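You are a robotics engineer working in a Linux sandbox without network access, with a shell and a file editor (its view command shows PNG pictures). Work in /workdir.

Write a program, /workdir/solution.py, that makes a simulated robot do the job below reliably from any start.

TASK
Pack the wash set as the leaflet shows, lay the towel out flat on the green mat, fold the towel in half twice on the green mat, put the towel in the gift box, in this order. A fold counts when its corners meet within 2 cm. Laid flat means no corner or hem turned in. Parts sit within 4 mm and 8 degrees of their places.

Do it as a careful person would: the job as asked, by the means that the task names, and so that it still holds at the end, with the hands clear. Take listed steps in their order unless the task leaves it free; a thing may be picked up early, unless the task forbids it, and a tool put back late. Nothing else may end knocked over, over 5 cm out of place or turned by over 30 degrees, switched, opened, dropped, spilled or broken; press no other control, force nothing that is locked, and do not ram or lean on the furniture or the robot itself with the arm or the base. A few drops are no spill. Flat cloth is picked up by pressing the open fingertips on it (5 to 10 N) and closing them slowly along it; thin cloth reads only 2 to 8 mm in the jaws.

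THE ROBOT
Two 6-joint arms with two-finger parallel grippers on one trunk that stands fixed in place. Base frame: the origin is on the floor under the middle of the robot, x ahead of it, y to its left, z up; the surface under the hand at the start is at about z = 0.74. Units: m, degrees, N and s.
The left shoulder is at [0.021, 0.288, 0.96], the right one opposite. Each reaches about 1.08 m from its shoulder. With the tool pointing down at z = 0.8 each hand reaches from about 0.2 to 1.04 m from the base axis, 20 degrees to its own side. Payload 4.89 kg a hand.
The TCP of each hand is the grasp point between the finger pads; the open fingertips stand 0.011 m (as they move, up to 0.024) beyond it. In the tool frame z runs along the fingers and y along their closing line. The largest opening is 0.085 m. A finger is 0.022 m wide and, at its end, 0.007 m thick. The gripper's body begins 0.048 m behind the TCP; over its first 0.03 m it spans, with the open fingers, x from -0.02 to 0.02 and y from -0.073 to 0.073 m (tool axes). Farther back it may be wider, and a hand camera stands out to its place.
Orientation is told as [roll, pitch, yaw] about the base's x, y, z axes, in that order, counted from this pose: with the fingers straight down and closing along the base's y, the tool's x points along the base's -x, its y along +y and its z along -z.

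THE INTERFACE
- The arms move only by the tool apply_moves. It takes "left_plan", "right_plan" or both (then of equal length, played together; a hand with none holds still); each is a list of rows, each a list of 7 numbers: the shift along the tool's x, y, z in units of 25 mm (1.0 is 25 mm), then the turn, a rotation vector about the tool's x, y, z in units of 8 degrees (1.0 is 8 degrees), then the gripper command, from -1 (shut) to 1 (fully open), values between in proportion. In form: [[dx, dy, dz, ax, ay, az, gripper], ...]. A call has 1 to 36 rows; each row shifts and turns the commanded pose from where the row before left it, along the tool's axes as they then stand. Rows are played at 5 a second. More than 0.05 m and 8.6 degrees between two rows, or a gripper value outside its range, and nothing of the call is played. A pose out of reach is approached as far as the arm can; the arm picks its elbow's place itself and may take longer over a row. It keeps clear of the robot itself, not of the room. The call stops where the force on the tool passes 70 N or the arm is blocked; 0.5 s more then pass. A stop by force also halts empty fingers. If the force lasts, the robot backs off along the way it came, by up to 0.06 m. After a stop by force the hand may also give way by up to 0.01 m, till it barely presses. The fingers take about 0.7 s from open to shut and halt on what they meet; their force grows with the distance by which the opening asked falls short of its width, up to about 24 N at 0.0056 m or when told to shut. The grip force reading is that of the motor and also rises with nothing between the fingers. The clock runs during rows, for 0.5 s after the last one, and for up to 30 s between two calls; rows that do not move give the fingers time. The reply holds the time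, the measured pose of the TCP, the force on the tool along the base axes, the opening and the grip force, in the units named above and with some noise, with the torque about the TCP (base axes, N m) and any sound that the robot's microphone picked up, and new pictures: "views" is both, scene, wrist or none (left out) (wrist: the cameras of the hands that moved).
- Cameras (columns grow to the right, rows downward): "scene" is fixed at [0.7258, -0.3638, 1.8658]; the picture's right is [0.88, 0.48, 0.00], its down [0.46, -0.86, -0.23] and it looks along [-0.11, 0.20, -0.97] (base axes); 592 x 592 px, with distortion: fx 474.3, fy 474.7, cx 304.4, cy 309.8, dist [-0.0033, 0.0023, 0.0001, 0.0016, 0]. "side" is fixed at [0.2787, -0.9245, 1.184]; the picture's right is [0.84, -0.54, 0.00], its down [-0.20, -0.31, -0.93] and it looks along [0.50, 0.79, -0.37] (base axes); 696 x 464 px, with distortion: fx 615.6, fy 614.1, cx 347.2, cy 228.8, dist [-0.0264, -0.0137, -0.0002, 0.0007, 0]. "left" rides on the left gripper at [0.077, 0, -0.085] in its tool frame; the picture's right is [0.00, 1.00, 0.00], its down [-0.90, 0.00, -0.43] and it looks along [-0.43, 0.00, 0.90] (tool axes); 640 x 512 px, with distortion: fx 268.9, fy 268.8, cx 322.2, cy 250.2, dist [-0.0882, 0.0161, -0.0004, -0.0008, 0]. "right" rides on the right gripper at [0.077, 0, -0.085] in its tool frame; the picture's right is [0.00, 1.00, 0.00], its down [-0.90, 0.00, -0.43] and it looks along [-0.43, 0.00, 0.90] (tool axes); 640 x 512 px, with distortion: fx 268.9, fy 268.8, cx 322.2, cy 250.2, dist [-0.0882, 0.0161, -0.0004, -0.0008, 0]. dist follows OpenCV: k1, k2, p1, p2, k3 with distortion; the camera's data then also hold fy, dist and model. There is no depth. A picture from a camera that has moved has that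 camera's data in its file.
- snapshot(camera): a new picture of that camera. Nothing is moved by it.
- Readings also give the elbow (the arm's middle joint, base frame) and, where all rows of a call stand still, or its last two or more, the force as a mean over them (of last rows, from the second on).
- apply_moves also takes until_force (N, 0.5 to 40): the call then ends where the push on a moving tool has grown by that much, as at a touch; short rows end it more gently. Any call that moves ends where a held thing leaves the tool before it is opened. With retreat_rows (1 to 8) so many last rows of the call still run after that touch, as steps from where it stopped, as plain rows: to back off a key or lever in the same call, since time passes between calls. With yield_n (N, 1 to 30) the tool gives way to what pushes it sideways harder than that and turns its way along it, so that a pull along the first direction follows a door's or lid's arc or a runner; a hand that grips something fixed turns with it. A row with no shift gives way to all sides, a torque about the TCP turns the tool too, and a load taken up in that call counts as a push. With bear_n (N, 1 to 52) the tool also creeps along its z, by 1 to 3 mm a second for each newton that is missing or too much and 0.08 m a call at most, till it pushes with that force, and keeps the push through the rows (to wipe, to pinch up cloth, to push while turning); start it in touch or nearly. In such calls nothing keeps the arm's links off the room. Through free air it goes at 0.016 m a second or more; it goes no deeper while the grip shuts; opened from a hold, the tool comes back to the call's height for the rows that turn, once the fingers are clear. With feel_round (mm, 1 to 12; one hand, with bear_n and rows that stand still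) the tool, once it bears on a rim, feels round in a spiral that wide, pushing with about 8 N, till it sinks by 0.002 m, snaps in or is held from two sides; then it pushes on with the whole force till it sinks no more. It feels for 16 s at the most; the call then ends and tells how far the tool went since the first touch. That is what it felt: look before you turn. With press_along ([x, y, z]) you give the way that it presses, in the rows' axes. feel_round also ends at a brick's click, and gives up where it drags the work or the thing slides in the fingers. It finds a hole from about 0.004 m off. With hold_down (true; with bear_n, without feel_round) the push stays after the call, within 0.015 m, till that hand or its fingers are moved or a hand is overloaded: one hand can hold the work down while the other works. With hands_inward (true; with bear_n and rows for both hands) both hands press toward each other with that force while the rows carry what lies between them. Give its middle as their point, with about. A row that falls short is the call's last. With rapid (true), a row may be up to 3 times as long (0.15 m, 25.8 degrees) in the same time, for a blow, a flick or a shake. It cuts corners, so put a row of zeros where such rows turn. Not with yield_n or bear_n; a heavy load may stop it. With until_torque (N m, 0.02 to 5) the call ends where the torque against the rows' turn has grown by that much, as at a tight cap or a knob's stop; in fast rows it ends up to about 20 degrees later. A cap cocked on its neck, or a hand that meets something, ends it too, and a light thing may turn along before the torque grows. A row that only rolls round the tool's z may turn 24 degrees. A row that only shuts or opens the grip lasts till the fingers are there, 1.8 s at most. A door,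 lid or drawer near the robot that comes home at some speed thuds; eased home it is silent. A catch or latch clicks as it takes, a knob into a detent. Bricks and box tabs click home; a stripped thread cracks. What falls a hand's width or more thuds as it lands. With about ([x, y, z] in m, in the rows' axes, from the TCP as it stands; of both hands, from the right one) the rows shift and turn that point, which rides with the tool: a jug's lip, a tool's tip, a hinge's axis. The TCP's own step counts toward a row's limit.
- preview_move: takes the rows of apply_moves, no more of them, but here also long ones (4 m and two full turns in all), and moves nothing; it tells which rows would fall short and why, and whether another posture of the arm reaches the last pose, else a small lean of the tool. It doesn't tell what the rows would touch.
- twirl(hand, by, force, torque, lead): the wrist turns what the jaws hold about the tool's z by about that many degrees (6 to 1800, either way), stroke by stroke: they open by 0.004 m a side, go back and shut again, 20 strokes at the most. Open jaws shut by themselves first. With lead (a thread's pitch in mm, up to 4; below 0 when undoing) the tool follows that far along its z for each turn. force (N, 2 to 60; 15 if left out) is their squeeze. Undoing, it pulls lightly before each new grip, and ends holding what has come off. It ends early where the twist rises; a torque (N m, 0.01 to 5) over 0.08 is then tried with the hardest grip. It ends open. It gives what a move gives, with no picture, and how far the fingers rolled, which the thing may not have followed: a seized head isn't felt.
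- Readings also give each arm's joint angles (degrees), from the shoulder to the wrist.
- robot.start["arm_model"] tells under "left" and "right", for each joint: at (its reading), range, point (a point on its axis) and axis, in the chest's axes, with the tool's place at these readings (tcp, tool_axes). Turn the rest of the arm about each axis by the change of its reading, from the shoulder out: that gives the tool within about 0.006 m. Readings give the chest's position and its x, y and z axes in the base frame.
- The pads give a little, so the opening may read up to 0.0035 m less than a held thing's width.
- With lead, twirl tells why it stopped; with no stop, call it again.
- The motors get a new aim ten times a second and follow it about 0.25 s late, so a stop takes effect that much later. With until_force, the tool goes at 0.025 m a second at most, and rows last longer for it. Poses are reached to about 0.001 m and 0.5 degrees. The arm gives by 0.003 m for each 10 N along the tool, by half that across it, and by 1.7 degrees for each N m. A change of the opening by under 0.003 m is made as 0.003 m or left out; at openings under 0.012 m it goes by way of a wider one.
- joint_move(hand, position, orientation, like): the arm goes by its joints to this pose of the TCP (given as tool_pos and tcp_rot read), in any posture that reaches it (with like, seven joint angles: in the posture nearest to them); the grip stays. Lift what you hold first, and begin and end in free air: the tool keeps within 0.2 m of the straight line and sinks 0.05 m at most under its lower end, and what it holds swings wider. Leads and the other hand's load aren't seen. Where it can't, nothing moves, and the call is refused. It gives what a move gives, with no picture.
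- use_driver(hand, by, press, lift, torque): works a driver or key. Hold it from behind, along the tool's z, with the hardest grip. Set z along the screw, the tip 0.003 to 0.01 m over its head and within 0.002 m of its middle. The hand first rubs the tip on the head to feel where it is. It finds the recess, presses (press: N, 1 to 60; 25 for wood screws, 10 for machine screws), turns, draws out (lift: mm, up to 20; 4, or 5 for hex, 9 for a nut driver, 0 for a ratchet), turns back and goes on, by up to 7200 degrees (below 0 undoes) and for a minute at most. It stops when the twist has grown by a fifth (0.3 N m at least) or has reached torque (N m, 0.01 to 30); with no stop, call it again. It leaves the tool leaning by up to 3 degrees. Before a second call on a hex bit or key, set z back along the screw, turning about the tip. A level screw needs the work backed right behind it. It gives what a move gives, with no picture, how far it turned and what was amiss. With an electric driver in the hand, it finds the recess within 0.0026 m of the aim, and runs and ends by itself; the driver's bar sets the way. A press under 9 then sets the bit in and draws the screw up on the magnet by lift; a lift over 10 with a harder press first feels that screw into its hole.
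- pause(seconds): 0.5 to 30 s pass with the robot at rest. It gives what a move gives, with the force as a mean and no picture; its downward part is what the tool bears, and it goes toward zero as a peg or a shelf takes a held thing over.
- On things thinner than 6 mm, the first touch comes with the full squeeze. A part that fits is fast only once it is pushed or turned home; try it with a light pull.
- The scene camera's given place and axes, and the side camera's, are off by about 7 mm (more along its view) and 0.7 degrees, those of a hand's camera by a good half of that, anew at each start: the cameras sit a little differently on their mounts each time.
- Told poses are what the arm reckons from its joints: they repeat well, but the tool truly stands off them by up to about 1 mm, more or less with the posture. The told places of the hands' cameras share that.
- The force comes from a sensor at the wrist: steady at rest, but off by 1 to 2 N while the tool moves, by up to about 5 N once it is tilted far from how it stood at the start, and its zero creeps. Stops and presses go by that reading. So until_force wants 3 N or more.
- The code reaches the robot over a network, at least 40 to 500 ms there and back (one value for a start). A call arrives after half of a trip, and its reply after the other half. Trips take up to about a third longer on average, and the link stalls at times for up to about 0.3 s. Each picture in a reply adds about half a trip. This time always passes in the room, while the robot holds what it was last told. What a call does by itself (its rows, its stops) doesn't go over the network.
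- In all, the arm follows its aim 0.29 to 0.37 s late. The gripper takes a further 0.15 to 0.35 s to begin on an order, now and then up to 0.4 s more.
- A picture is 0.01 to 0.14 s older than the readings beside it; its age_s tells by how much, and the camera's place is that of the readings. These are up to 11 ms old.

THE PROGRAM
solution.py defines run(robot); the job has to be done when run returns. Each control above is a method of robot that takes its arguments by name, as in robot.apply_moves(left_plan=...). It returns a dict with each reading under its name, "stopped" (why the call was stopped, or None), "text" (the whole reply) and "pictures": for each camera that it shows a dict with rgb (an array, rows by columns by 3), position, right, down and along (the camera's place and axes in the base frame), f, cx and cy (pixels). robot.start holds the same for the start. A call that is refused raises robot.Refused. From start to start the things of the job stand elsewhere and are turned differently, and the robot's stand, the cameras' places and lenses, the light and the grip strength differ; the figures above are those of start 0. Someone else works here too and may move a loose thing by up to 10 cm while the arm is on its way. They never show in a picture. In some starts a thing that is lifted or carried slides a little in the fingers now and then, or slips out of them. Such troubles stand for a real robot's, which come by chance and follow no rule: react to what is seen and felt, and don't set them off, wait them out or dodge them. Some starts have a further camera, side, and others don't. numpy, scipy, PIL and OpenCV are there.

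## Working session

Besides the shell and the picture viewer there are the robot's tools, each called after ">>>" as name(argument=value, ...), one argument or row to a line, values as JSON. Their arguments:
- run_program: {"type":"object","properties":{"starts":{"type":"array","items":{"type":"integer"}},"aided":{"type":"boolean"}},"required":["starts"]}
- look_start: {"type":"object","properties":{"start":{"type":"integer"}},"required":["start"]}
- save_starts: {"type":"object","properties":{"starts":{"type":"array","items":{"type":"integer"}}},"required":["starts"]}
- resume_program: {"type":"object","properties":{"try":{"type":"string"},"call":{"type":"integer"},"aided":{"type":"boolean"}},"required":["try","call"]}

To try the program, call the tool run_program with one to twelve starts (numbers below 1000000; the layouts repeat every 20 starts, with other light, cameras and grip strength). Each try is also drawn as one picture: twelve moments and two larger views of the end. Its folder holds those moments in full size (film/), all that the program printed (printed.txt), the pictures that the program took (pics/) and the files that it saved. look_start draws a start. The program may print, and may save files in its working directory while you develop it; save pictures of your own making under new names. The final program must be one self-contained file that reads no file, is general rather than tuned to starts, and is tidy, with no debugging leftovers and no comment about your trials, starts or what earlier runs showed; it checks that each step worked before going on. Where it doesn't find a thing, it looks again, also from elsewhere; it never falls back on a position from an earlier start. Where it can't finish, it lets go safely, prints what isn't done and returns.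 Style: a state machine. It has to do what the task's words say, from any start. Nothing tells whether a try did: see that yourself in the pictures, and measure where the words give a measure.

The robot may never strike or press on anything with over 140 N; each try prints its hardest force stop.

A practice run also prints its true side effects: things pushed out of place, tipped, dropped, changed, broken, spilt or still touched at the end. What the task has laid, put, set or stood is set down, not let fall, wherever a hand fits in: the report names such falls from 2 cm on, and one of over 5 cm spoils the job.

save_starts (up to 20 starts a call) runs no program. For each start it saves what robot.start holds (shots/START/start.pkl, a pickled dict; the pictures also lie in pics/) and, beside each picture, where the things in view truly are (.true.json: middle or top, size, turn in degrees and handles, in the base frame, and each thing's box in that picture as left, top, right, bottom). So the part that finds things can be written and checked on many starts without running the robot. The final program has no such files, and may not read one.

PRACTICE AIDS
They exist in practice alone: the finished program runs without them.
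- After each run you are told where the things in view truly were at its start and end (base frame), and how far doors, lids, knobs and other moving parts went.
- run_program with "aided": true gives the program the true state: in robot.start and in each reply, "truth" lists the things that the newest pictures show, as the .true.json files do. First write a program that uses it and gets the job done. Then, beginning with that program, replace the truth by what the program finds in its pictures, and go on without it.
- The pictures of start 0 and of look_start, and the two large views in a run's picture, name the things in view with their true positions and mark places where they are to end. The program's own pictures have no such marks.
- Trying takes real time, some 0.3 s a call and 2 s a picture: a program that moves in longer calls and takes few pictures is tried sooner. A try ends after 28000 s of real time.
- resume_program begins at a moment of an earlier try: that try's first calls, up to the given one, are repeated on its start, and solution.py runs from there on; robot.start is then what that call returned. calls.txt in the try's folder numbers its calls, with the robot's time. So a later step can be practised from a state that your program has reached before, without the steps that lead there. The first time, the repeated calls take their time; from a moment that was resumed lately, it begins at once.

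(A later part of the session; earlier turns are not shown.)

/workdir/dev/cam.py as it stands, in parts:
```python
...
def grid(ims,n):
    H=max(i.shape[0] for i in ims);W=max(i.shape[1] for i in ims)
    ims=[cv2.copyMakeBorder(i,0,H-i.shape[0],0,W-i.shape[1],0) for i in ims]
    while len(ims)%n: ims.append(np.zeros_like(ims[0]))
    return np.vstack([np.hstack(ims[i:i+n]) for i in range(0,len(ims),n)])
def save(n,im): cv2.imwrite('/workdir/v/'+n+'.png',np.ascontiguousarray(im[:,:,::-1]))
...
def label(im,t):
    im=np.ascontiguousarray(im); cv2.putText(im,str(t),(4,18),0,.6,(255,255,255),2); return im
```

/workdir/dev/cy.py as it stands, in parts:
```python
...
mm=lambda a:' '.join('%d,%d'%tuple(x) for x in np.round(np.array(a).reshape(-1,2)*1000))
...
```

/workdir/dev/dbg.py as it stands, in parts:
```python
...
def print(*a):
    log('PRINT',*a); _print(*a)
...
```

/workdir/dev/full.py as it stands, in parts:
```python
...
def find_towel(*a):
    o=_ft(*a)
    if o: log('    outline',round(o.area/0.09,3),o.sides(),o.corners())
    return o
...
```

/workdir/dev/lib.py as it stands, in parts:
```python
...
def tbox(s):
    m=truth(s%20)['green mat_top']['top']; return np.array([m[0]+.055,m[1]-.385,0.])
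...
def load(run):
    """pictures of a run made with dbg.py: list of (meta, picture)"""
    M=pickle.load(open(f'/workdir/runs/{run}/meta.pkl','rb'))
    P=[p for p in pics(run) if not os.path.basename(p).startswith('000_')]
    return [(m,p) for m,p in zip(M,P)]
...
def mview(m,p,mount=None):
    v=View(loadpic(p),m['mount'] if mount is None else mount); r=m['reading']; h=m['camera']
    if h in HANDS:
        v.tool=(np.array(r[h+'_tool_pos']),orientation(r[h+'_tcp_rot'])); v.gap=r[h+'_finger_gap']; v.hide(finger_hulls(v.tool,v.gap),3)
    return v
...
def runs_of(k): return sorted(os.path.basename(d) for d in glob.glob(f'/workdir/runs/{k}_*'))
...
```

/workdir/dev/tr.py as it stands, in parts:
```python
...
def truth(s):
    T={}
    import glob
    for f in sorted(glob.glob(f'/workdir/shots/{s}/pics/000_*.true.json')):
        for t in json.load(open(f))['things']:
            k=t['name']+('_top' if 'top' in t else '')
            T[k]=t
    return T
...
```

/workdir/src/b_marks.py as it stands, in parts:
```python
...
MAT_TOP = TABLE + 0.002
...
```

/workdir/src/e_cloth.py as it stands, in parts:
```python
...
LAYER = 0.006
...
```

View /workdir/v/b.png

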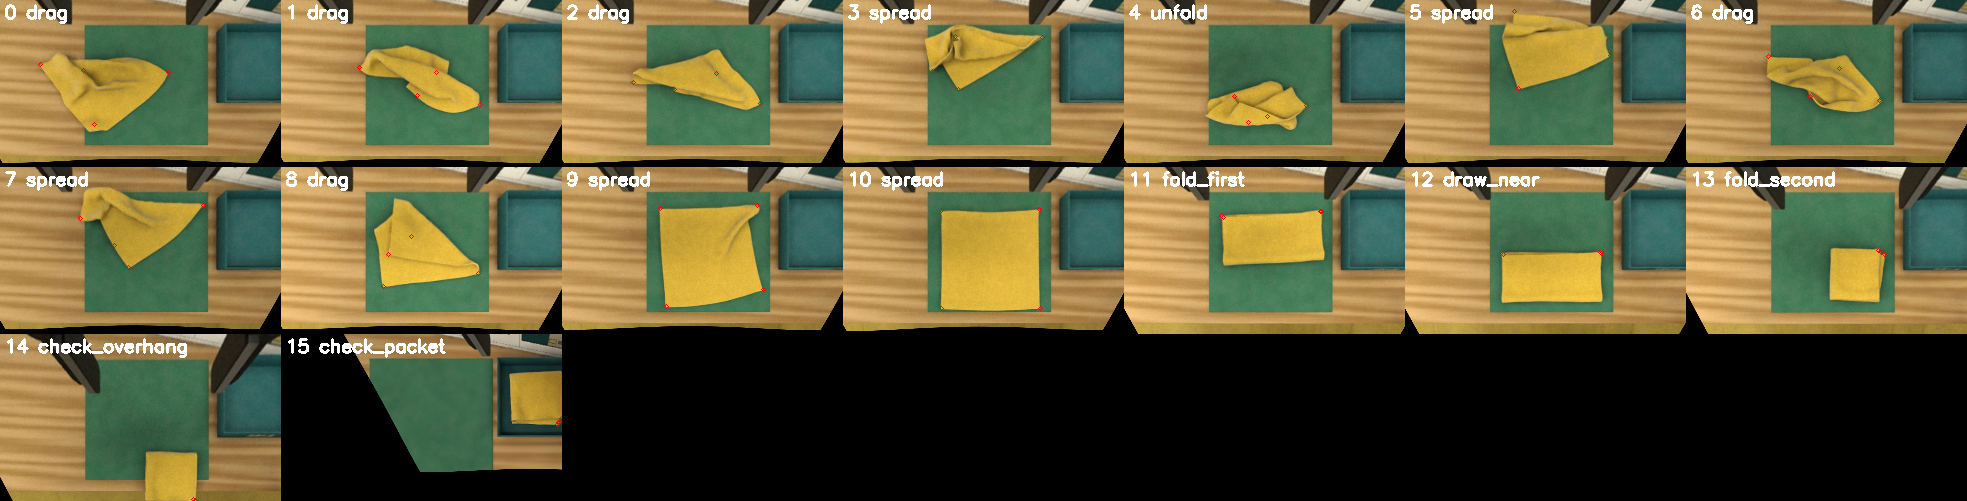

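View /workdir/v/a.png

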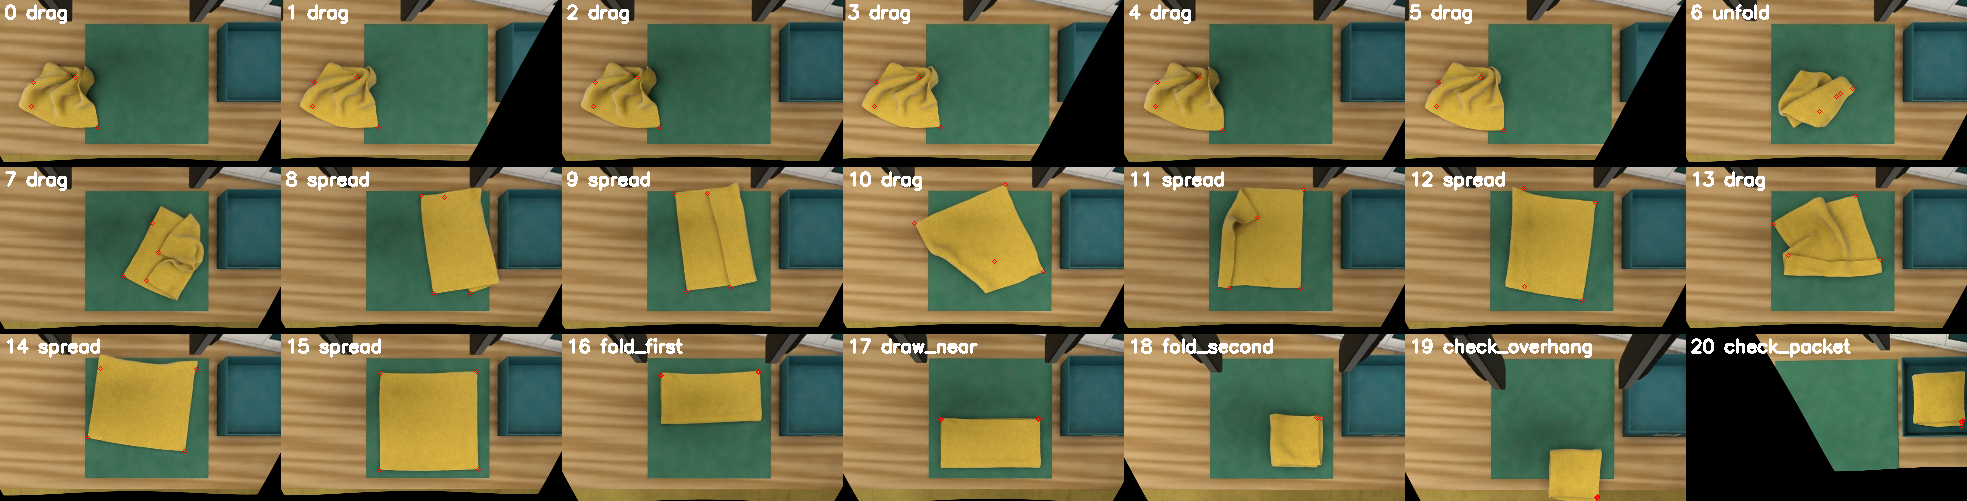

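```bash
cd /workdir/runs; awk '/STATE find_mat/{f=1} f' 024_start64/log.txt | grep -v towel\ \\[ | head -70 | cut -c1-220; for d in 024_*; do echo $d $(grep -c 'STATE drag' $d/log.txt) $(grep -c 'STATE spread' $d/log.txt) $(grep -c 'STATE unfold' $d/log.txt) $(grep -c 'PINCH False' $d/log.txt); done
```

```text
STATE find_mat soap
  [find_mat] t=257.1/808 l p=[0.7663, 0.1202, 1.0519] r=[-0.1, -0.1, -0.1] F=[0.1, -0.5, 0.1] gap=0.0852 gf=0.1 r p=[0.4211, -0.5502, 1.0806] r=[-0.1, -0.3, 0.1] F=[0.1, -0.3, -0.3] gap=0.0847 gf=0.0 
  look 36 left Tfind_mat
    search_mark ([0.8193, 0.1017, 0.0],0.721)
  [find_mat] t=260.2/812 l p=[0.7194, 0.0415, 0.9409] r=[0.2, 0.2, 49.7] F=[0.2, -0.4, 0.1] gap=0.0852 gf=0.0 
  look 37 left Tfind_mat
  [find_mat] t=263.9/817 l p=[0.7788, 0.161, 0.9604] r=[0.0, -0.1, -59.9] F=[0.0, -0.6, 0.8] gap=0.0852 gf=0.1 
  look 38 left Tfind_mat
  [find_mat] t=266.3/821 l p=[0.7891, 0.3214, 1.0309] r=[-0.1, -0.3, 0.4] F=[0.1, -0.5, 0.3] gap=0.0852 gf=0.0 
  look 39 left Tfind_mat
    fit_mark ([0.8204, 0.1044, -0.126],[-0.0001, 0.0009, 0.0033, 0.002, 0.0049, -0.001],0.853)
STATE judge_towel soap
  [look_at_towel] t=270.1/825 l p=[0.8105, 0.3624, 1.0514] r=[0.0, -0.2, 0.2] F=[-0.1, -0.3, 0.3] gap=0.0852 gf=0.0 r p=[0.5788, -0.2555, 1.0007] r=[0.0, 0.2, 45.3] F=[0.2, -0.8, -0.6] gap=0.0847 gf=0.0 
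  look 40 left Tfind_mat
    outline 0.355 [0.1554, 0.1389, 0.1558, 0.2297] [[0.7005, 0.2628], [0.8556, 0.2714], [0.8822, 0.4078], [0.7484, 0.4875]]
    folds None
STATE drag soap
  [pinch] t=273.3/830 l p=[0.7136, 0.281, 0.8345] r=[1.0, 0.2, -36.8] F=[0.0, -0.4, 0.4] gap=0.0449 gf=0.1 
  look 41 left Tdrag
    agrees True
  [pinch] t=275.0/833 l p=[0.715, 0.2792, 0.7703] r=[1.4, 0.2, -36.8] F=[-0.1, -0.6, 0.8] gap=0.0449 gf=0.1 
  [gather] t=279.9/846 l p=[0.7159, 0.2792, 0.7696] r=[1.5, -0.2, -36.5] F=[0.3, 0.5, 6.7] gap=0.0 gf=35.1 
  [let_go] t=282.1/850 l p=[0.7153, 0.2794, 0.8359] r=[1.6, -0.3, -36.4] F=[0.1, -0.5, 0.2] gap=0.0449 gf=0.0 
    PINCH False [0.0449]
STATE judge_towel soap
  [look_at_towel] t=284.0/852 l p=[0.8107, 0.1537, 1.0512] r=[0.0, 0.4, -0.2] F=[-0.1, -0.3, 0.1] gap=0.0852 gf=0.0 r p=[0.5788, -0.2554, 1.0006] r=[0.0, 0.2, 45.3] F=[0.0, -0.3, -0.4] gap=0.0847 gf=0.0 
  look 42 left Tdrag
    outline 0.368 [0.1704, 0.1366, 0.1503, 0.2369] [[0.6913, 0.2566], [0.8604, 0.2772], [0.8775, 0.4128], [0.7467, 0.4869]]
  [look_at_towel] t=286.2/855 l p=[0.8123, 0.3631, 1.0513] r=[-0.1, 0.2, -0.2] F=[0.3, -0.8, 0.7] gap=0.0852 gf=0.1 r p=[0.5788, -0.2559, 1.0007] r=[0.0, 0.1, 44.8] F=[0.3, -0.2, -0.3] gap=0.0847 gf=0.0 
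  look 43 left Tdrag
    outline 0.375 [0.1653, 0.14, 0.1567, 0.2387] [[0.6915, 0.2556], [0.8562, 0.2701], [0.8823, 0.4076], [0.7475, 0.4876]]
    folds None
STATE drag soap
  [pinch] t=288.2/858 l p=[0.8346, 0.2841, 0.8336] r=[1.4, 0.4, -22.0] F=[0.0, -0.4, 0.5] gap=0.0449 gf=0.1 
  look 44 left Tdrag
    agrees False
    PINCH False [0.0449]
STATE judge_towel soap
  [look_at_towel] t=290.3/862 l p=[0.8111, 0.1549, 1.0507] r=[-0.1, 0.1, -0.3] F=[0.3, -0.7, 0.0] gap=0.0852 gf=0.1 r p=[0.5792, -0.2553, 1.0005] r=[0.0, 0.2, 44.8] F=[0.4, -0.8, -0.1] gap=0.0847 gf=0.0 
  look 45 left Tdrag
    outline 0.367 [0.1738, 0.1335, 0.1526, 0.234] [[0.6914, 0.2556], [0.8635, 0.28], [0.877, 0.4127], [0.7422, 0.4841]]
  [look_at_towel] t=292.4/865 l p=[0.8108, 0.3625, 1.0515] r=[-0.2, 0.0, -0.3] F=[0.2, -0.7, 0.6] gap=0.0852 gf=0.1 r p=[0.5797, -0.255, 1.0008] r=[0.0, 0.1, 44.8] F=[0.4, 0.0, -0.2] gap=0.0847 gf=0.1 
  look 46 left Tdrag
    outline 0.374 [0.1643, 0.1414, 0.1552, 0.239] [[0.6913, 0.2565], [0.8551, 0.2698], [0.8815, 0.4086], [0.7485, 0.4885]]
    folds None
STATE drag soap
  [pinch] t=294.8/869 l p=[0.7058, 0.2719, 0.8359] r=[3.8, 0.2, -37.7] F=[0.7, -0.3, 0.6] gap=0.0449 gf=0.0 
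  [pinch] t=296.3/870 l p=[0.7065, 0.2722, 0.7708] r=[3.7, 0.2, -37.7] F=[-0.1, -0.7, 0.4] gap=0.0449 gf=0.0 
  [gather] t=302.8/886 l p=[0.7068, 0.2718, 0.7695] r=[4.2, -0.4, -37.8] F=[0.4, 0.0, 7.1] gap=0.0 gf=35.3 
  [let_go] t=305.1/890 l p=[0.7064, 0.2729, 0.8366] r=[4.0, 0.1, -37.8] F=[0.1, -0.8, -0.1] gap=0.0451 gf=0.0 
    PINCH False [0.0451]
STATE judge_towel soap
  [look_at_towel] t=307.2/892 l p=[0.8104, 0.1543, 1.0519] r=[-0.2, -0.1, 0.2] F=[0.0, -0.3, 0.3] gap=0.0852 gf=0.1 r p=[0.5798, -0.2553, 1.0007] r=[0.0, -0.4, 45.3] F=[0.1, -0.3, 0.1] gap=0.0847 gf=0.0 
  look 47 left Tdrag
    outline 0.389 [0.1766, 0.139, 0.154, 0.2435] [[0.6815, 0.2506], [0.8565, 0.2742], [0.8785, 0.4114], [0.7438, 0.486]]
  [look_at_towel] t=310.2/896 l p=[0.8112, 0.3571, 1.0513] r=[-0.2, -0.1, 0.1] F=[0.1, -0.2, 0.1] gap=0.0852 gf=0.0 r p=[0.5797, -0.255, 1.0008] r=[0.0, -0.3, 45.3] F=[0.2, -0.2, 0.1] gap=0.0847 gf=0.2 
  look 48 left Tdrag
    outline 0.402 [0.1812, 0.1371, 0.1572, 0.2425] [[0.6816, 0.2505], [0.8614, 0.273], [0.8814, 0.4086], [0.7439, 0.4849]]
    folds None
STATE drag soap
STATE unfold soap
  [unfold] t=317.3/903 l p=[0.7751, 0.3534, 0.8434] r=[0.0, 0.2, 90.8] F=[-0.2, -0.3, 0.2] gap=0.036 gf=0.1 r p=[0.4198, -0.5498, 1.0799] r=[0.2, 0.2, -0.1] F=[0.1, -0.4, 0.3] gap=0.0847 gf=0.1 
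  [unfold] t=321.1/909 l p=[0.7764, 0.3536, 0.7765] r=[-0.1, 0.2, 90.7] F=[-0.1, -0.4, 2.5] gap=0.036 gf=0.1 stopped in row 16 (left hand): the force on the tool changed by as much as was asked; the commanded pose now li
  [gather] t=331.8/942 l p=[0.7757, 0.3532, 0.7753] r=[-0.2, 0.0, 91.0] F=[0.2, -0.8, 3.9] gap=0.0048 gf=6.9 
  [unfold] t=339.5/964 l p=[0.7303, 0.2258, 0.799] r=[0.1, 0.4, 91.1] F=[-0.1, -0.4, 0.3] gap=0.0043 gf=6.7 
  [let_go] t=341.8/969 l p=[0.7301, 0.2254, 0.8679] r=[0.4, -0.1, 91.1] F=[0.0, -0.5, -0.1] gap=0.0444 gf=0.0 
  [unfold] t=343.1/970 l p=[0.7306, 0.2254, 0.9493] r=[0.4, -0.1, 91.1] F=[0.0, 0.0, 0.0] gap=0.0444 gf=0.1 
STATE judge_towel soap
  [look_at_towel] t=346.0/973 l p=[0.8108, 0.1544, 1.0507] r=[0.3, 0.0, 0.0] F=[-0.1, 0.0, -0.5] gap=0.0852 gf=0.0 r p=[0.5799, -0.2542, 1.0] r=[0.1, 0.1, 45.0] F=[0.0, -0.8, -0.1] gap=0.0847 gf=0.0 
  look 49 left Tunfold
024_start60 2 1 0 1
024_start61 1 1 0 0
024_start62 6 5 1 0
024_start63 2 2 0 0
024_start64 7 6 1 3
024_start65 1 1 0 0
024_start66 2 1 0 0
024_start67 1 1 0 0
024_start68 1 1 0 0
024_start69 1 1 0 0
024_start70 1 1 0 0
024_start71 1 1 0 0
```

```bash
cd /workdir; cat src/f_pack.py
```

```text
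# ---------------------------------------------------------------- the job: packing

PARKED = {hand: (np.array([0.42, 0.55 * SIDE[hand], 1.08]), tool(), OPEN) for hand in HANDS}
CRUISE = 0.9              # height of the empty hand over the standing items
CARRY = TABLE + 0.128     # height of a carried item's foot
FOUND = 0.14              # least merit of an item that counts as seen
CRAMPED = 4.0             # cost of a grip that leaves the fingers no room
HOPS = [np.zeros(2)] + [radius * direction(360 * (i * stride) / count)
                        for radius, count, stride in ((0.0012, 6, 1), (0.0023, 11, 4), (0.0034, 16, 7))
                        for i in range(count)]


class Packer:
    """Puts the wash set into its pockets with the right hand.

    A state is a method that acts and returns the next state.
    """

    def __init__(self, robot):
        self.arms = Arms(robot)
        self.tries = {}
        self.box = self.white = self.clearing = None
        self.loose, self.packed = {}, []
        self.name = self.grasp = self.held = None

    def attempt(self, what, limit):
        """Counts a try at something and gives up when there have been too many."""
        self.tries[what] = self.tries.get(what, 0) + 1
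        if self.tries[what] > limit:
            raise Failed(f'could not {what}')
        return self.tries[what] - 1

    def seats(self):
        return {name: seat(self.box, name) for name in self.packed}

    def neighbours(self):
        return {name: pose for name, pose in self.loose.items() if name != self.name}

    def find_box(self):
        arms = self.arms
        count = self.attempt('find the gift box', 5)
        if count == 0:
            views = [View(arms.robot.start['pictures'][camera]) for camera in ('scene', 'right')]
        else:
            lookout = ([0.5 + 0.1 * (count % 2), -0.15 * count, 1.08], tool(), OPEN)
            arms.move(step(left=PARKED['left'], right=lookout))
            views = [arms.look('right'), arms.look('scene')]
        self.box, score = max((search_mark(view, insert_mark(POCKETS)) for view in views), key=lambda r: r[1])
        return self.calibrate if score > 0.58 else self.find_box

    def calibrate(self):
        """Looks at the pockets from several sides, to learn both their place and the camera's."""
        arms, mark = self.arms, insert_mark(POCKETS)
        arms.move(step(left=PARKED['left'], right=(at_height(to_base(self.box, (-0.1, -0.1)), 0.99), tool(), OPEN)))
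        views = [arms.look('right')]
        rough, score = search_mark(views[0], mark, self.box[:2], (0.28, 0.34), 0.002)
        if score < 0.5:
            return self.find_box
        for yaw in (70, 0, -70):
            arms.go('right', (at_height(to_base(rough, (-0.035, -0.104)), CRUISE), tool(yaw), OPEN))
            views.append(arms.look('right'))
        self.box, mount, share = fit_mark(views, mark, rough, (0.009, 0.006, 0.004, 0.002, 0.002), calibrate=True)
        if share < 0.7:
            arms.rise('right', 1.0)
            return self.find_box
        arms.mount['right'] = mount
        bare = to_base(self.box, grid_round((0.025, -0.11), (0.006, 0.04), 0.002))
        self.white = chroma(np.median(views[2].remounted(mount).plan(views[2].rgb, bare, INSERT_TOP), axis=(0, 1)))
        return self.survey

    def survey(self):
        """Finds the items that are still to be packed."""
        arms = self.arms
        count = self.attempt('find the wash set', 14)
        arms.rise('right', CRUISE)
        views = []
        for y in (-0.22, -0.04, 0.14):
            spot = to_base(self.box, (-0.21 + 0.05 * (count % 3), y + 0.04 * (count % 2)))
            arms.go('right', (at_height(spot, 0.985), tool(), OPEN), speed=0.24)
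            views.append(arms.look('right'))
        self.track_box(views[1])
        poses = {name: self.locate(name, views, count) for name in ITEMS if name not in self.packed}
        self.loose = {name: pose for name, pose in poses.items() if pose}
        return self.choose_item

    def locate(self, name, views, count):
        """The item's pose, or None. One that was missing is looked for in the box as well, every other time."""
        in_box_too = count % 2 and name not in self.loose
        finder = Finder(ITEMS[name], views, self.white, None if in_box_too else self.box)
        if name in self.loose and name != self.name:
            pose, merit = finder.refine(self.loose[name], 2.0)
            if merit > 1.8 * FOUND:
                return pose
        spots = to_base(self.box, grid_round((-0.07, 0.03), (0.22, 0.36), 0.006))
        pose, merit = finder.standing(spots)
        if merit < 1.8 * FOUND:
            fallen = finder.lying(spots)
            pose, merit = fallen if fallen[1] > 1.4 * merit else (pose, merit)
        return pose if merit > FOUND else None

    def track_box(self, view, held=()):
        """Updates the box's pose from the empty pockets, or else from its rim; False if it isn't seen."""
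        view = view.remounted(self.arms.mount['right'])
        view.hide([*held, *(cloud for name, pose in self.seats().items() for cloud in body_of(ITEMS[name], pose))], 2)
        empty = [name for name in POCKETS if name not in self.packed]
        mark = insert_mark(empty) if empty else BOX
        reaches = np.array([0.008, 0.005, 0.003, 0.002, 0.0015]) * (1 if empty else 2.5)
        box, _, share = fit_mark([view], mark, self.box, reaches[1:])
        if share < 0.6:
            rough, _ = search_mark(view, mark, self.box[:2], (0.26, 0.32), 0.002)
            box, _, share = fit_mark([view], mark, rough, reaches)
        if share >= 0.6:
            self.box = box
        return share >= 0.6

    def choose_item(self):
        due = [[name for name in names if name not in self.packed] for names in LEAFLET_STEPS]
        if not any(due):
            return self.after_packing
        seen = [name for name in next(filter(None, due)) if name in self.loose]
        if not seen:
            return self.survey
        self.name = max(seen, key=lambda name: stands(self.loose[name]))
        return self.approach if stands(self.loose[self.name]) else self.find_clearing

    def plan(self):
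        """Chooses a grip and returns the hand's pose for it; None if the item is out of reach."""
        goal = seat(self.box, self.name)
        self.grasp = plan_grasp(self.name, self.loose[self.name], goal, self.neighbours(), self.seats())
        return self.grasp and self.grasp.hand_pose(self.loose[self.name][0], self.grasp.pick_yaw)

    def approach(self):
        """Hovers over the item and makes sure that it and its neighbours are still there."""
        arms = self.arms
        count = self.attempt(f'take the {self.name}', 6)
        pose = self.plan()
        if not pose:
            return self.survey
        arms.rise('right', CRUISE)
        arms.go('right', (at_height(pose[0], CRUISE), pose[1], self.grasp.width + JAW_PLAY), speed=0.24)
        view = arms.look('right')
        if not self.confirm(view, 2.0):
            return self.survey
        for name, other in self.neighbours().items():
            near = np.linalg.norm(other[0] - self.loose[self.name][0]) < 0.12
            in_sight = view.shows(view.project(np.vstack(body_of(ITEMS[name], other)))[None]).mean() > 0.8
            if count == 0 and near and in_sight and Finder(ITEMS[name], [view], self.white).refine(other, 1.0)[1] < 0.06:
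                return self.survey
        return self.take

    def confirm(self, view, reach):
        """Measures the item's pose anew; False if it isn't about where it was thought to be."""
        before = self.loose[self.name]
        self.loose[self.name], merit = Finder(ITEMS[self.name], [view], self.white).refine(before, reach)
        return merit > 0.6 * FOUND and np.linalg.norm(self.loose[self.name][0] - before[0]) < 0.0025 * reach

    def seize(self, p, R, play=JAW_PLAY):
        """Lowers the open jaws round the item and shuts them; True if they hold its width."""
        arms, width = self.arms, self.grasp.width
        arms.go('right', (at_height(p, CRUISE), R, min(width + play, OPEN)))
        if arms.go('right', (p, R, None), speed=0.025, until_force=6):
            arms.grip('right', max(width - 0.009, 0.0))
            if abs(arms.gap('right') - width) < 0.004:
                foot, axes = compose(inverse(arms.pose('right')), self.loose[self.name])
                self.held = (foot * (1, 0, 1), axes)
                return True
            arms.grip('right', width + JAW_PLAY)
        return False

    def take(self):
        pose = self.plan()
        if not (pose and self.seize(*pose)):
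            return self.survey
        if ITEMS[self.name].is_round:
            twist = heading(pose[1][:, 0]) - place_of(self.loose[self.name])[2]
            self.held = compose(self.held, (np.zeros(3), turn(UP, twist)))
        return self.carry

    def holding(self):
        return abs(self.arms.gap('right') - self.grasp.width) < 0.0055

    def hand_for(self, foot, R):
        return foot - R @ self.held[0], R, None

    def sighting(self):
        view = self.arms.look('right')
        return view, self.arms.pose('right')

    def fit_held(self, sightings):
        """Corrects the item's pose in the hand; the jaws leave it least play across themselves."""
        item = ITEMS[self.name]
        across = abs(self.held[1][1, :2]) > 0.7
        spread = [*np.where(across, 0.5, 1.2), 0.8, *np.where(across, 0.5, 0.3), 1.0 - item.is_round]
        views = [(view, compose(hand, self.held)) for view, hand in sightings]
        self.held = compose(self.held, fit_item(item, views, spread, self.grasp.height + 0.01)[0])

    def carry(self):
        """Brings the item over its pocket and measures both there, in the same pictures."""
        arms, item = self.arms, ITEMS[self.name]
        R = tool(self.grasp.put_yaw, self.grasp.tilt)
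        start = compose(arms.aim['right'], self.held)[0]
        goal = seat(self.box, self.name)[0]
        short = to_base(self.box, (min(POCKETS[self.name][0][0] - 0.06, -0.03), POCKETS[self.name][0][1]))
        lifted = arms.shift('right', UP * (CARRY - start[2]), speed=0.12)
        if not (lifted and arms.go('right', self.hand_for(at_height(short, CARRY), R)) and self.holding()):
            return self.lost
        first = self.sighting()
        self.track_box(first[0], body_of(item, compose(first[1], self.held)))
        moved = seat(self.box, self.name)[0] - goal
        if np.linalg.norm(moved) > 0.008:
            self.attempt('reach the gift box', 4)
            return self.carry
        if not arms.go('right', self.hand_for(at_height(goal, INSERT_TOP + 0.04), R), speed=0.12):
            return self.lost
        second = self.sighting()
        self.fit_held([first, second])
        self.track_box(second[0], body_of(item, compose(second[1], self.held)))
        return self.insert

    def depth(self):
        """How far the held item's foot is under the top of the insert."""
        return INSERT_TOP - compose(self.arms.pose('right'), self.held)[0][2]

    def insert(self):
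        """Lowers the item till it touches; where it lands on the pocket's rim, hops a little aside."""
        arms = self.arms
        goal, axes = seat(self.box, self.name)
        R = tool(self.grasp.put_yaw, self.grasp.tilt)
        if not ITEMS[self.name].is_round:
            R = turn(UP, wrap(heading(axes[:, 0]) - heading(R @ self.held[1][:, 0]), 180) / 2) @ R
        arms.go('right', self.hand_for(at_height(goal, INSERT_TOP + 0.018), R), speed=0.06)
        for last, hop in zip([None] + HOPS, HOPS):
            if last is not None:
                arms.shift('right', UP * (0.003 + max(self.depth(), 0)), at_height(hop - last, 0.0), speed=0.02)
            arms.shift('right', UP * (self.depth() - 0.028), speed=0.02, until_force=4)
            if self.holding() and 0.004 < self.depth() < 0.02:
                arms.shift('right', UP * (self.depth() - 0.027), speed=0.015, until_force=12)
            if not self.holding():
                return self.lost
            if self.depth() > 0.01:
                return self.release
        return self.put_back

    def release(self):
        self.arms.grip('right', self.grasp.width + 0.008)
        self.arms.rise('right', CRUISE - 0.012, speed=0.1)
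        del self.loose[self.name]
        return self.check_seat

    def check_seat(self):
        arms = self.arms
        for _ in range(3):
            _, merit = Finder(ITEMS[self.name], [arms.look('right')], self.white).refine(seat(self.box, self.name), 0.7)
            arms.go('right', (at_height(arms.aim['right'][0] - (0.04, 0, 0), CRUISE), None, None))
            if merit > 1.15 * FOUND:
                self.packed.append(self.name)
                return self.choose_item
        return self.survey

    def put_back(self):
        """Stands the item where it was taken, to try again with a fresh grip."""
        arms = self.arms
        foot = self.loose[self.name][0]
        R = tool(self.grasp.pick_yaw, self.grasp.tilt)
        here = compose(arms.aim['right'], self.held)[0]
        arms.go('right', self.hand_for(at_height(here, CARRY), arms.aim['right'][1]),
                self.hand_for(at_height(foot, CARRY), R), self.hand_for(foot + 0.03 * UP, R), speed=0.12)
        return self.lost

    def put_down(self):
        """Lowers the item till it touches, lets go and draws the hand back along the fingers."""
        arms = self.arms
        lowest = np.vstack(body_of(ITEMS[self.name], compose(arms.pose('right'), self.held)))[:, 2].min()
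        arms.shift('right', (TABLE - 0.012 - lowest) * UP, speed=0.02, until_force=3)
        arms.grip('right', min(self.grasp.width + 0.014, OPEN))
        arms.shift('right', -0.05 * arms.aim['right'][1][:, 2], speed=0.08)
        arms.rise('right', CRUISE)

    def lost(self):
        """Frees the hand after a move that has failed, to look at everything anew."""
        if self.holding():
            self.put_down()
        else:
            self.arms.grip('right', self.grasp.width + JAW_PLAY)
        return self.survey

    def find_clearing(self):
        """Picks a bare part of the mat, and a direction across the arm, to lay a fallen item in."""
        arms = self.arms
        self.attempt(f'stand the {self.name} up', 6)
        arms.rise('right', CRUISE)
        arms.go('right', (at_height(to_base(self.box, (-0.2, 0.24)), 0.985), tool(), OPEN), speed=0.24)
        view = arms.look('right')
        wanted = to_base(self.box, (-0.175, 0.27))
        grid = grid_round(wanted, (0.2, 0.2), 0.004)
        itself = view.plan(view.silhouette(body_of(ITEMS[self.name], self.loose[self.name]), 4), grid, MAT_TOP) > 0
        bare = (redness(view.plan(view.rgb, grid, MAT_TOP)) < -5) & ~within(to_local(self.box, grid), (0, 0), BOX_HALF)
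        room = 0.004 * distance_transform_edt(bare | itself)
        merit = np.minimum(room, 0.065) - 0.15 * np.linalg.norm(grid - wanted, axis=-1)
        spot = grid.reshape(-1, 2)[merit.argmax()]
        self.clearing = np.array([*spot, heading(spot - SHOULDER['right'][:2]) + 90])
        return self.pick_up

    def pick_up(self):
        """Takes a fallen item from above, if the fingers have room on both sides of it."""
        arms, item = self.arms, ITEMS[self.name]
        middle = compose(self.loose[self.name], (UP * item.height / 2, np.eye(3)))[0]
        arms.go('right', (at_height(middle - (0.02, 0, 0), CRUISE), tool(), OPEN))
        if not self.confirm(arms.look('right'), 5.0):
            return self.survey
        plans = plan_lying_grasps(item, self.loose[self.name], {**self.neighbours(), **self.seats()}, self.box)
        if not plans:
            return self.survey
        if plans[0][0] > CRAMPED and self.attempt(f'free the {self.name}', 12) % 4 < 3:
            return self.nudge
        _, self.grasp, ground = plans[(self.tries[f'stand the {self.name} up'] - 1) // 2 % len(plans)]
        return self.lay_aside if self.seize(*self.grasp.hand_pose(ground, self.grasp.pick_yaw)) else self.survey

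    def nudge(self):
        """Rolls or slides a fallen item, under the fingertips, away from what it lies against."""
        arms, item = self.arms, ITEMS[self.name]
        foot, axes = self.loose[self.name]
        body = np.vstack(body_of(item, (foot, axes)))
        across = 0.02 * np.cross(UP, axes[:, 2])
        way = max((across, -across), key=lambda way: clearance(body + way / 2, self.neighbours(), self.box))
        R = tool(wrap(heading(way), 180))
        above = tcp_for(at_height(foot + 0.4 * item.height * axes[:, 2], body[:, 2].max() + 0.035), R, 0.0)
        arms.go('right', (at_height(above, CRUISE), R, 0.0), (above, R, 0.0), speed=0.12)
        arms.shift('right', -0.045 * UP, speed=0.02, until_force=3)
        arms.shift('right', way, speed=0.015, bear_n=3)
        arms.rise('right', CRUISE, speed=0.08)
        self.loose[self.name] = (foot + way * (0.5 if item.is_round else 1.0), axes)
        return self.pick_up

    def lay_aside(self):
        """Lays the fallen item on the mat, where the hand has room to lean."""
        arms, item = self.arms, ITEMS[self.name]
        foot, axes = self.loose[self.name]
        yaw = wrap(self.grasp.pick_yaw + self.clearing[2] - heading(axes[:, 2]))
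        R, halfway = (tool(angle, self.grasp.tilt) for angle in (yaw, (yaw + self.grasp.pick_yaw) / 2))
        goal = at_height(to_base(self.clearing, (-item.height / 2, 0)), foot[2] + MAT_TOP - TABLE)
        lifted = arms.shift('right', 0.13 * UP, speed=0.12)
        above = self.hand_for(goal + 0.13 * UP, R)
        if not (lifted and arms.go('right', ((arms.aim['right'][0] + above[0]) / 2, halfway, None), above,
                                   self.hand_for(goal + 0.03 * UP, R), speed=0.12)):
            return self.lost
        self.put_down()
        self.loose[self.name] = (goal, turn(UP, yaw - self.grasp.pick_yaw) @ axes)
        return self.stand_up

    def free_spot(self, tilt):
        """The place before the box, and the yaw, with most room to stand the held item with a leaning hand."""
        others = self.neighbours()
        erect = Grasp(self.grasp.width + 0.01, 0.62 * ITEMS[self.name].height - 0.01, tilt)
        around = ITEMS['mug'].ring(0.0, 0.045, 0.045)
        feet = at_height(to_base(self.box, grid_round((-0.18, 0.0), (0.02, 0.16), 0.02).reshape(-1, 2)), TABLE)
        return min(itertools.product(feet, range(-60, 121, 30)),
                   key=lambda option: erect.cost(*option, others, 0.13, self.box)
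                   - 300 * clearance(option[0] + around, others, self.box))

    def stand_up(self):
        """Takes the item with the hand leaning over its top, leans the hand the other way and sets it down."""
        arms, item = self.arms, ITEMS[self.name]
        laid = self.loose[self.name]
        arms.go('right', (at_height(self.clearing, CRUISE), tool(self.clearing[2] - 90), OPEN))
        if not self.confirm(arms.look('right'), 6.0):
            self.loose[self.name] = laid
        yaw = self.clearing[2] + wrap(heading(self.loose[self.name][1][:, 2]) - self.clearing[2])
        self.grasp, ground = lying_grasp(item, self.loose[self.name], 0.62 * item.height, yaw, -55)
        if not self.seize(*self.grasp.hand_pose(ground, yaw), play=0.025):
            return self.survey
        foot, put_yaw = self.free_spot(35)
        R = tool(put_yaw, 35)
        erect = self.hand_for(at_height(self.clearing, CARRY), tool(yaw, 35))
        if not (arms.shift('right', 0.13 * UP, speed=0.12)
                and arms.go('right', erect, self.hand_for(at_height(foot, CARRY), R), self.hand_for(foot + 0.02 * UP, R),
                            speed=0.12)):
            return self.lost
        self.loose[self.name] = upright(place_of(compose(arms.pose('right'), self.held)))
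        self.put_down()
        arms.go('right', (None, tool(), None))
        return self.approach
```

```bash
cd /workdir/dev; ls ../runs | cut -d_ -f1 | uniq -c | tr '\n' ' '; for r in 015 016 017 018; do echo == $r; python3 cy.py $r 2>&1 | tail -32 | cut -c1-130; done
```

```text
      1 002       4 003       4 004       6 005      10 006       8 007       8 008       8 009       2 010       4 011       8 012      10 013      12 014      12 015      12 016       2 017      12 018       3 019       8 020      12 021       4 022       2 023      12 024 == 015
 1 R -3,-6 L 0,-9 |F2 -3,-6 -5,-9 -1,1 =11 |box 11,-9 -3,-2 -13,6 =28/31 at 1,-9 
 3 R -7,-5 L -5,-7 |F2 -6,-5 -15,-10 -6,1 =18 |box 17,-14 12,-18 -3,-7 =22/24 at 2,-9 
 6 R -9,-6 L 1,-9 |F2 -9,-6 4,-4 2,4 =15 |box 14,-19 8,-4 2,-3 =24/24 at 0,-9 
 8 R 6,0 L 5,-9 |F2 5,-1 7,-1 3,8 =10 |box 10,6 1,13 -11,15 =23/30 at 0,5 
 9 R -2,-2 L 0,-9 |F2 -2,-1 -2,-5 -4,10 =15 |box -4,3 -18,10 -36,13 =38/44 at 1,-5 
12 R -5,-4 L 1,-9 |F2 -5,-4 -4,-7 2,14 =22 |box 0,-6 2,-2 -16,7 =21/23 at 4,13 
14 R 2,-1 L 5,-7 |F2 2,-1 3,10 2,16 =17 |box 7,-4 -19,4 -30,7 =39/41 at 2,-8 
15 R -2,-4 L 7,-7 |F2 -2,-3 -5,-9 -9,6 =16 |box 5,2 -6,11 -21,12 =28/37 at 2,5 
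17 R 3,-6 L 12,-12 |F2 1,-6 1,-12 -7,-6 =12 |box 11,-4 7,-3 -2,-5 =13/18 at 1,0 
22 R -1,-5 L 5,-8 |F2 -1,-5 3,3 -4,9 =14 |box 8,2 5,9 -6,10 =16/36 at 0,-5 
58 R -6,2 L -2,-8 |F2 -6,3 -2,0 1,10 =10 |box 12,-18 2,-7 -10,3 =30/32 at 1,-10 
== 016
 0 R -1,-2 L 5,-8 |F2 -1,-3 -2,-8 -9,0 =11 
 3 R -3,0 L 8,-8 |F2 -3,-1 -4,-6 -12,4 =13 
 4 R -1,0 L -2,-5 |F2 -1,1 0,-1 3,11 =12 
 5 R -3,-10 L 9,-12 |F2 -3,-10 1,-5 -9,-3 =10 
 6 R 1,-1 L 5,-7 |F2 0,-2 0,-5 -5,5 =11 
 7 R -4,-2 L -3,-6 |F2 -4,-3 -2,6 2,15 =19 
10 R -1,4 L 0,-6 |F2 -1,4 1,7 3,15 =15 
11 R 0,-2 L 4,-7 |F2 0,-2 1,0 -5,8 =11 
13 R -2,0 L 1,-7 |F2 -2,0 1,1 3,11 =12 
16 R -5,-6 L 11,-12 |F2 -4,-6 -7,-8 -17,-3 =17 
18 R -9,0 L 1,-11 |F2 -10,0 0,7 1,10 =15 
19 R -2,3 L -4,-4 |F2 -1,2 -1,2 3,10 =10 
== 017
 3 R -5,-6 L 6,-7 |F2 -5,-6 -5,-10 -11,0 =12 |box 0,-9 -2,-11 -3,2 =13/19 at 0,-1 
 6 R -4,1 L -4,-8 |F2 -3,1 -3,0 -1,6 =6 |box -2,-4 0,-2 5,6 =12/20 at 0,1 
 6 R 5,3 L 7,-4 |F2 7,4 2,-22 -3,-7 =26 |box 7,0 1,-24 0,-11 =25/25 at 3,-2 
== 018
 0 R 0,-1 L 4,-7 |F2 0,-1 -1,-4 -7,5 =11 |box 3,-3 3,-3 3,10 =13/20 at -1,2 
 1 R 0,-2 L 4,-5 |F2 -1,-2 3,0 5,11 =14 |box 1,-6 4,-5 10,10 =18/21 at -2,-1 
 1 R -1,0 L -1,-6 |F2 0,0 -3,-3 3,11 =15 |box 1,-3 -2,-4 5,11 =17/25 at 0,3 
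 2 R 5,-3 L 8,-9 |F2 5,-3 3,-8 -5,4 =14 |box 4,-6 5,-8 0,5 =14/18 at -2,0 
 2 R 8,0 L 1,-7 |F2 9,1 1,-4 4,14 =18 |box 11,0 7,-2 9,15 =17/27 at 1,-3 
 5 R -3,-6 L 7,-11 |F2 -3,-6 0,-7 -10,-1 =12 |box -1,-10 -1,-11 -5,-2 =11/19 at -3,0 
 5 R 1,-5 L 5,-10 |F2 1,-4 0,-7 -6,2 =11 |box 4,-7 2,-10 1,2 =12/18 at -3,-1 
 7 R -4,1 L -6,-8 |F2 -4,1 -1,9 4,17 =18 |box -6,-4 -3,1 4,11 =18/21 at -2,5 
 7 R -6,-2 L -8,-5 |F2 -4,-3 -13,-15 -3,0 =20 |box -2,-5 -11,-13 -1,1 =17/20 at -3,3 
 8 R -1,1 L -2,-4 |F2 -1,1 -3,-5 2,9 =15 |box 1,-2 0,-3 7,12 =17/22 at 0,4 
 8 R 7,4 L 1,-1 |F2 9,4 1,-15 4,5 =21 |box 8,0 4,-8 7,11 =19/25 at -3,1 
 9 R -2,-3 L 4,-8 |F2 -1,-3 0,-12 -2,-6 =12 |box 1,-8 5,-13 7,-4 =14/18 at -2,5 
 9 R 0,-3 L 7,-10 |F2 1,-3 0,-23 -10,-10 =23 |box 2,-7 -1,-30 -3,-16 =30/31 at 2,-1 
10 R -7,-2 L -4,-7 |F2 -7,-1 -7,-6 -1,2 =10 |box -5,-5 -8,-8 2,5 =16/17 at -2,6 
10 R -9,-3 L -9,-4 |F2 -8,-3 -13,-2 -6,9 =13 |box -6,-6 -12,-8 -2,7 =18/24 at -2,4 
12 R 9,0 L 0,-4 |F2 10,1 4,-6 8,12 =18 |box 10,-3 7,-5 10,11 =16/23 at -4,2 
14 R -5,-6 L 9,-10 |F2 -5,-6 -5,-1 -12,4 =13 |box -2,-10 -3,-9 -5,2 =12/19 at -2,2 
14 R 7,2 L -1,-2 |F2 7,2 10,-9 13,5 =14 |box 8,-4 9,-17 15,-3 =19/21 at -2,2 
16 R 1,-1 L 7,-9 |F2 1,-2 -4,-11 -7,0 =12 |box 4,-4 2,-7 3,6 =13/19 at -5,3 
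16 R 5,0 L -1,-5 |F2 4,0 4,-3 4,9 =12 |box 4,-3 9,1 13,15 =20/27 at -4,4 
17 R 0,-9 L 13,-12 |F2 1,-8 -3,-13 -17,-7 =18 |box 3,-12 -1,-15 -10,-9 =15/22 at -2,1 
17 R 2,-2 L -2,-6 |F2 3,-2 -4,-16 2,0 =17 |box 4,-4 -4,-19 3,-4 =19/21 at 11,-1 
```

```bash
cd /workdir/dev; cat > ds.py <<'EOF'
"""dataset of fold cycles: ds.py RUN... -> /tmp/ds.pkl"""
from cy import *
def outl(m,p,mat,z,s):
    o=find_towel(mview(m,p),mat,z,tbox(s)); return o
def collect(runs):
    D=[]
    for k in runs:
        for r in runs_of(k):
            s=int(r.split('start')[1]); mat=np.array([*truth(s%20)['green mat_top']['top'][:2],0])
            L=[(m,p) for m,p in load(r) if m['tag'].startswith('T') and m['camera']!='scene' and 'towel' in m['truth']]
            hi=lambda m:':' not in m['tag'] and m['reading'][m['camera']+'_tool_pos'][2]>.97 and m['tag']!='Tlay_packet'
            c=None; last=None; pre=[]
            for m,p in L:
                t=m['tag'][1:]
                if ':' in t: pre.append((m,p)); continue
                if not hi(m): continue
                if t=='fold_first':
                    C=np.array(last[0]['truth']['towel']['own_corners']); k_=np.argsort(C[:,1]); order=[*sorted(k_[:2],key=lambda i:-C[i,0]),*sorted(k_[2:],key=lambda i:C[i,0])]
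                    c=dict(run=r,s=s,mat=mat,order=order,L={'flat':last}); D.append(c)
                if c and t in('fold_first','draw_near','fold_second','check_overhang','check_packet') and not(t=='check_packet' and t in c['L']):
                    c['L'][t]=(m,p)
                    if t=='fold_second': c['L']['half']=last
                    if t.startswith('fold'): c['pre_'+t]=[x for x in pre if x[0]['tag'].startswith('T'+t)]
                pre=[]; last=(m,p)
    for c in D:
        c['C']={t:np.array(m['truth']['towel']['own_corners'])[c['order']] for t,(m,p) in c['L'].items()}
        n=dict(flat=0,fold_first=1,draw_near=1,half=1,fold_second=2,check_overhang=2,check_packet=2)
        c['O']={t:outl(m,p,c['mat'],MAT_TOP+LAYER*(2**max(n[t]-(t.startswith('fold') and 0),0)-.5),c['s']) for t,(m,p) in c['L'].items()}
        c['O']={t:(o.points if o else None) for t,o in c['O'].items()}
    return D
if __name__=='__main__':
    D=collect(sys.argv[1:]); pickle.dump(D,open('/tmp/ds.pkl','wb')); print(len(D),sum(bool(c.get('pre_fold_first')) for c in D))
EOF
time python3 ds.py 015 016 017 018 024
```

```text
60 22
real	1m39.283s
user	1m26.586s
sys	0m15.055s
```

```bash
cd /workdir/dev; cat > t50.py <<'EOF'
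from cy import *
D=pickle.load(open('/tmp/ds.pkl','rb'))
rows=[]
for c in [c for c in D if c.get('pre_fold_first')][:6]:
    C=c['C']['fold_first']
    for m,p in c['pre_fold_first']:
        im=cv2.resize(mview(m,p).rgb,(480,384)); d=C[2]-C[3] if m['camera']=='left' else C[1]-C[0]
        rows.append(label(im,f"{c['s']} {m['camera']} {mm(d[:2])}"))
    for m,p in c.get('pre_fold_second',[])[:1]:
        C=c['C']['fold_second']; rows.append(label(cv2.resize(mview(m,p).rgb,(480,384)),f"{c['s']} F2 {mm((C[1:]-C[0])[:,:2])}"))
save('a',grid(rows[:9],3))
EOF
python3 t50.py
```

```text
(no output)
```

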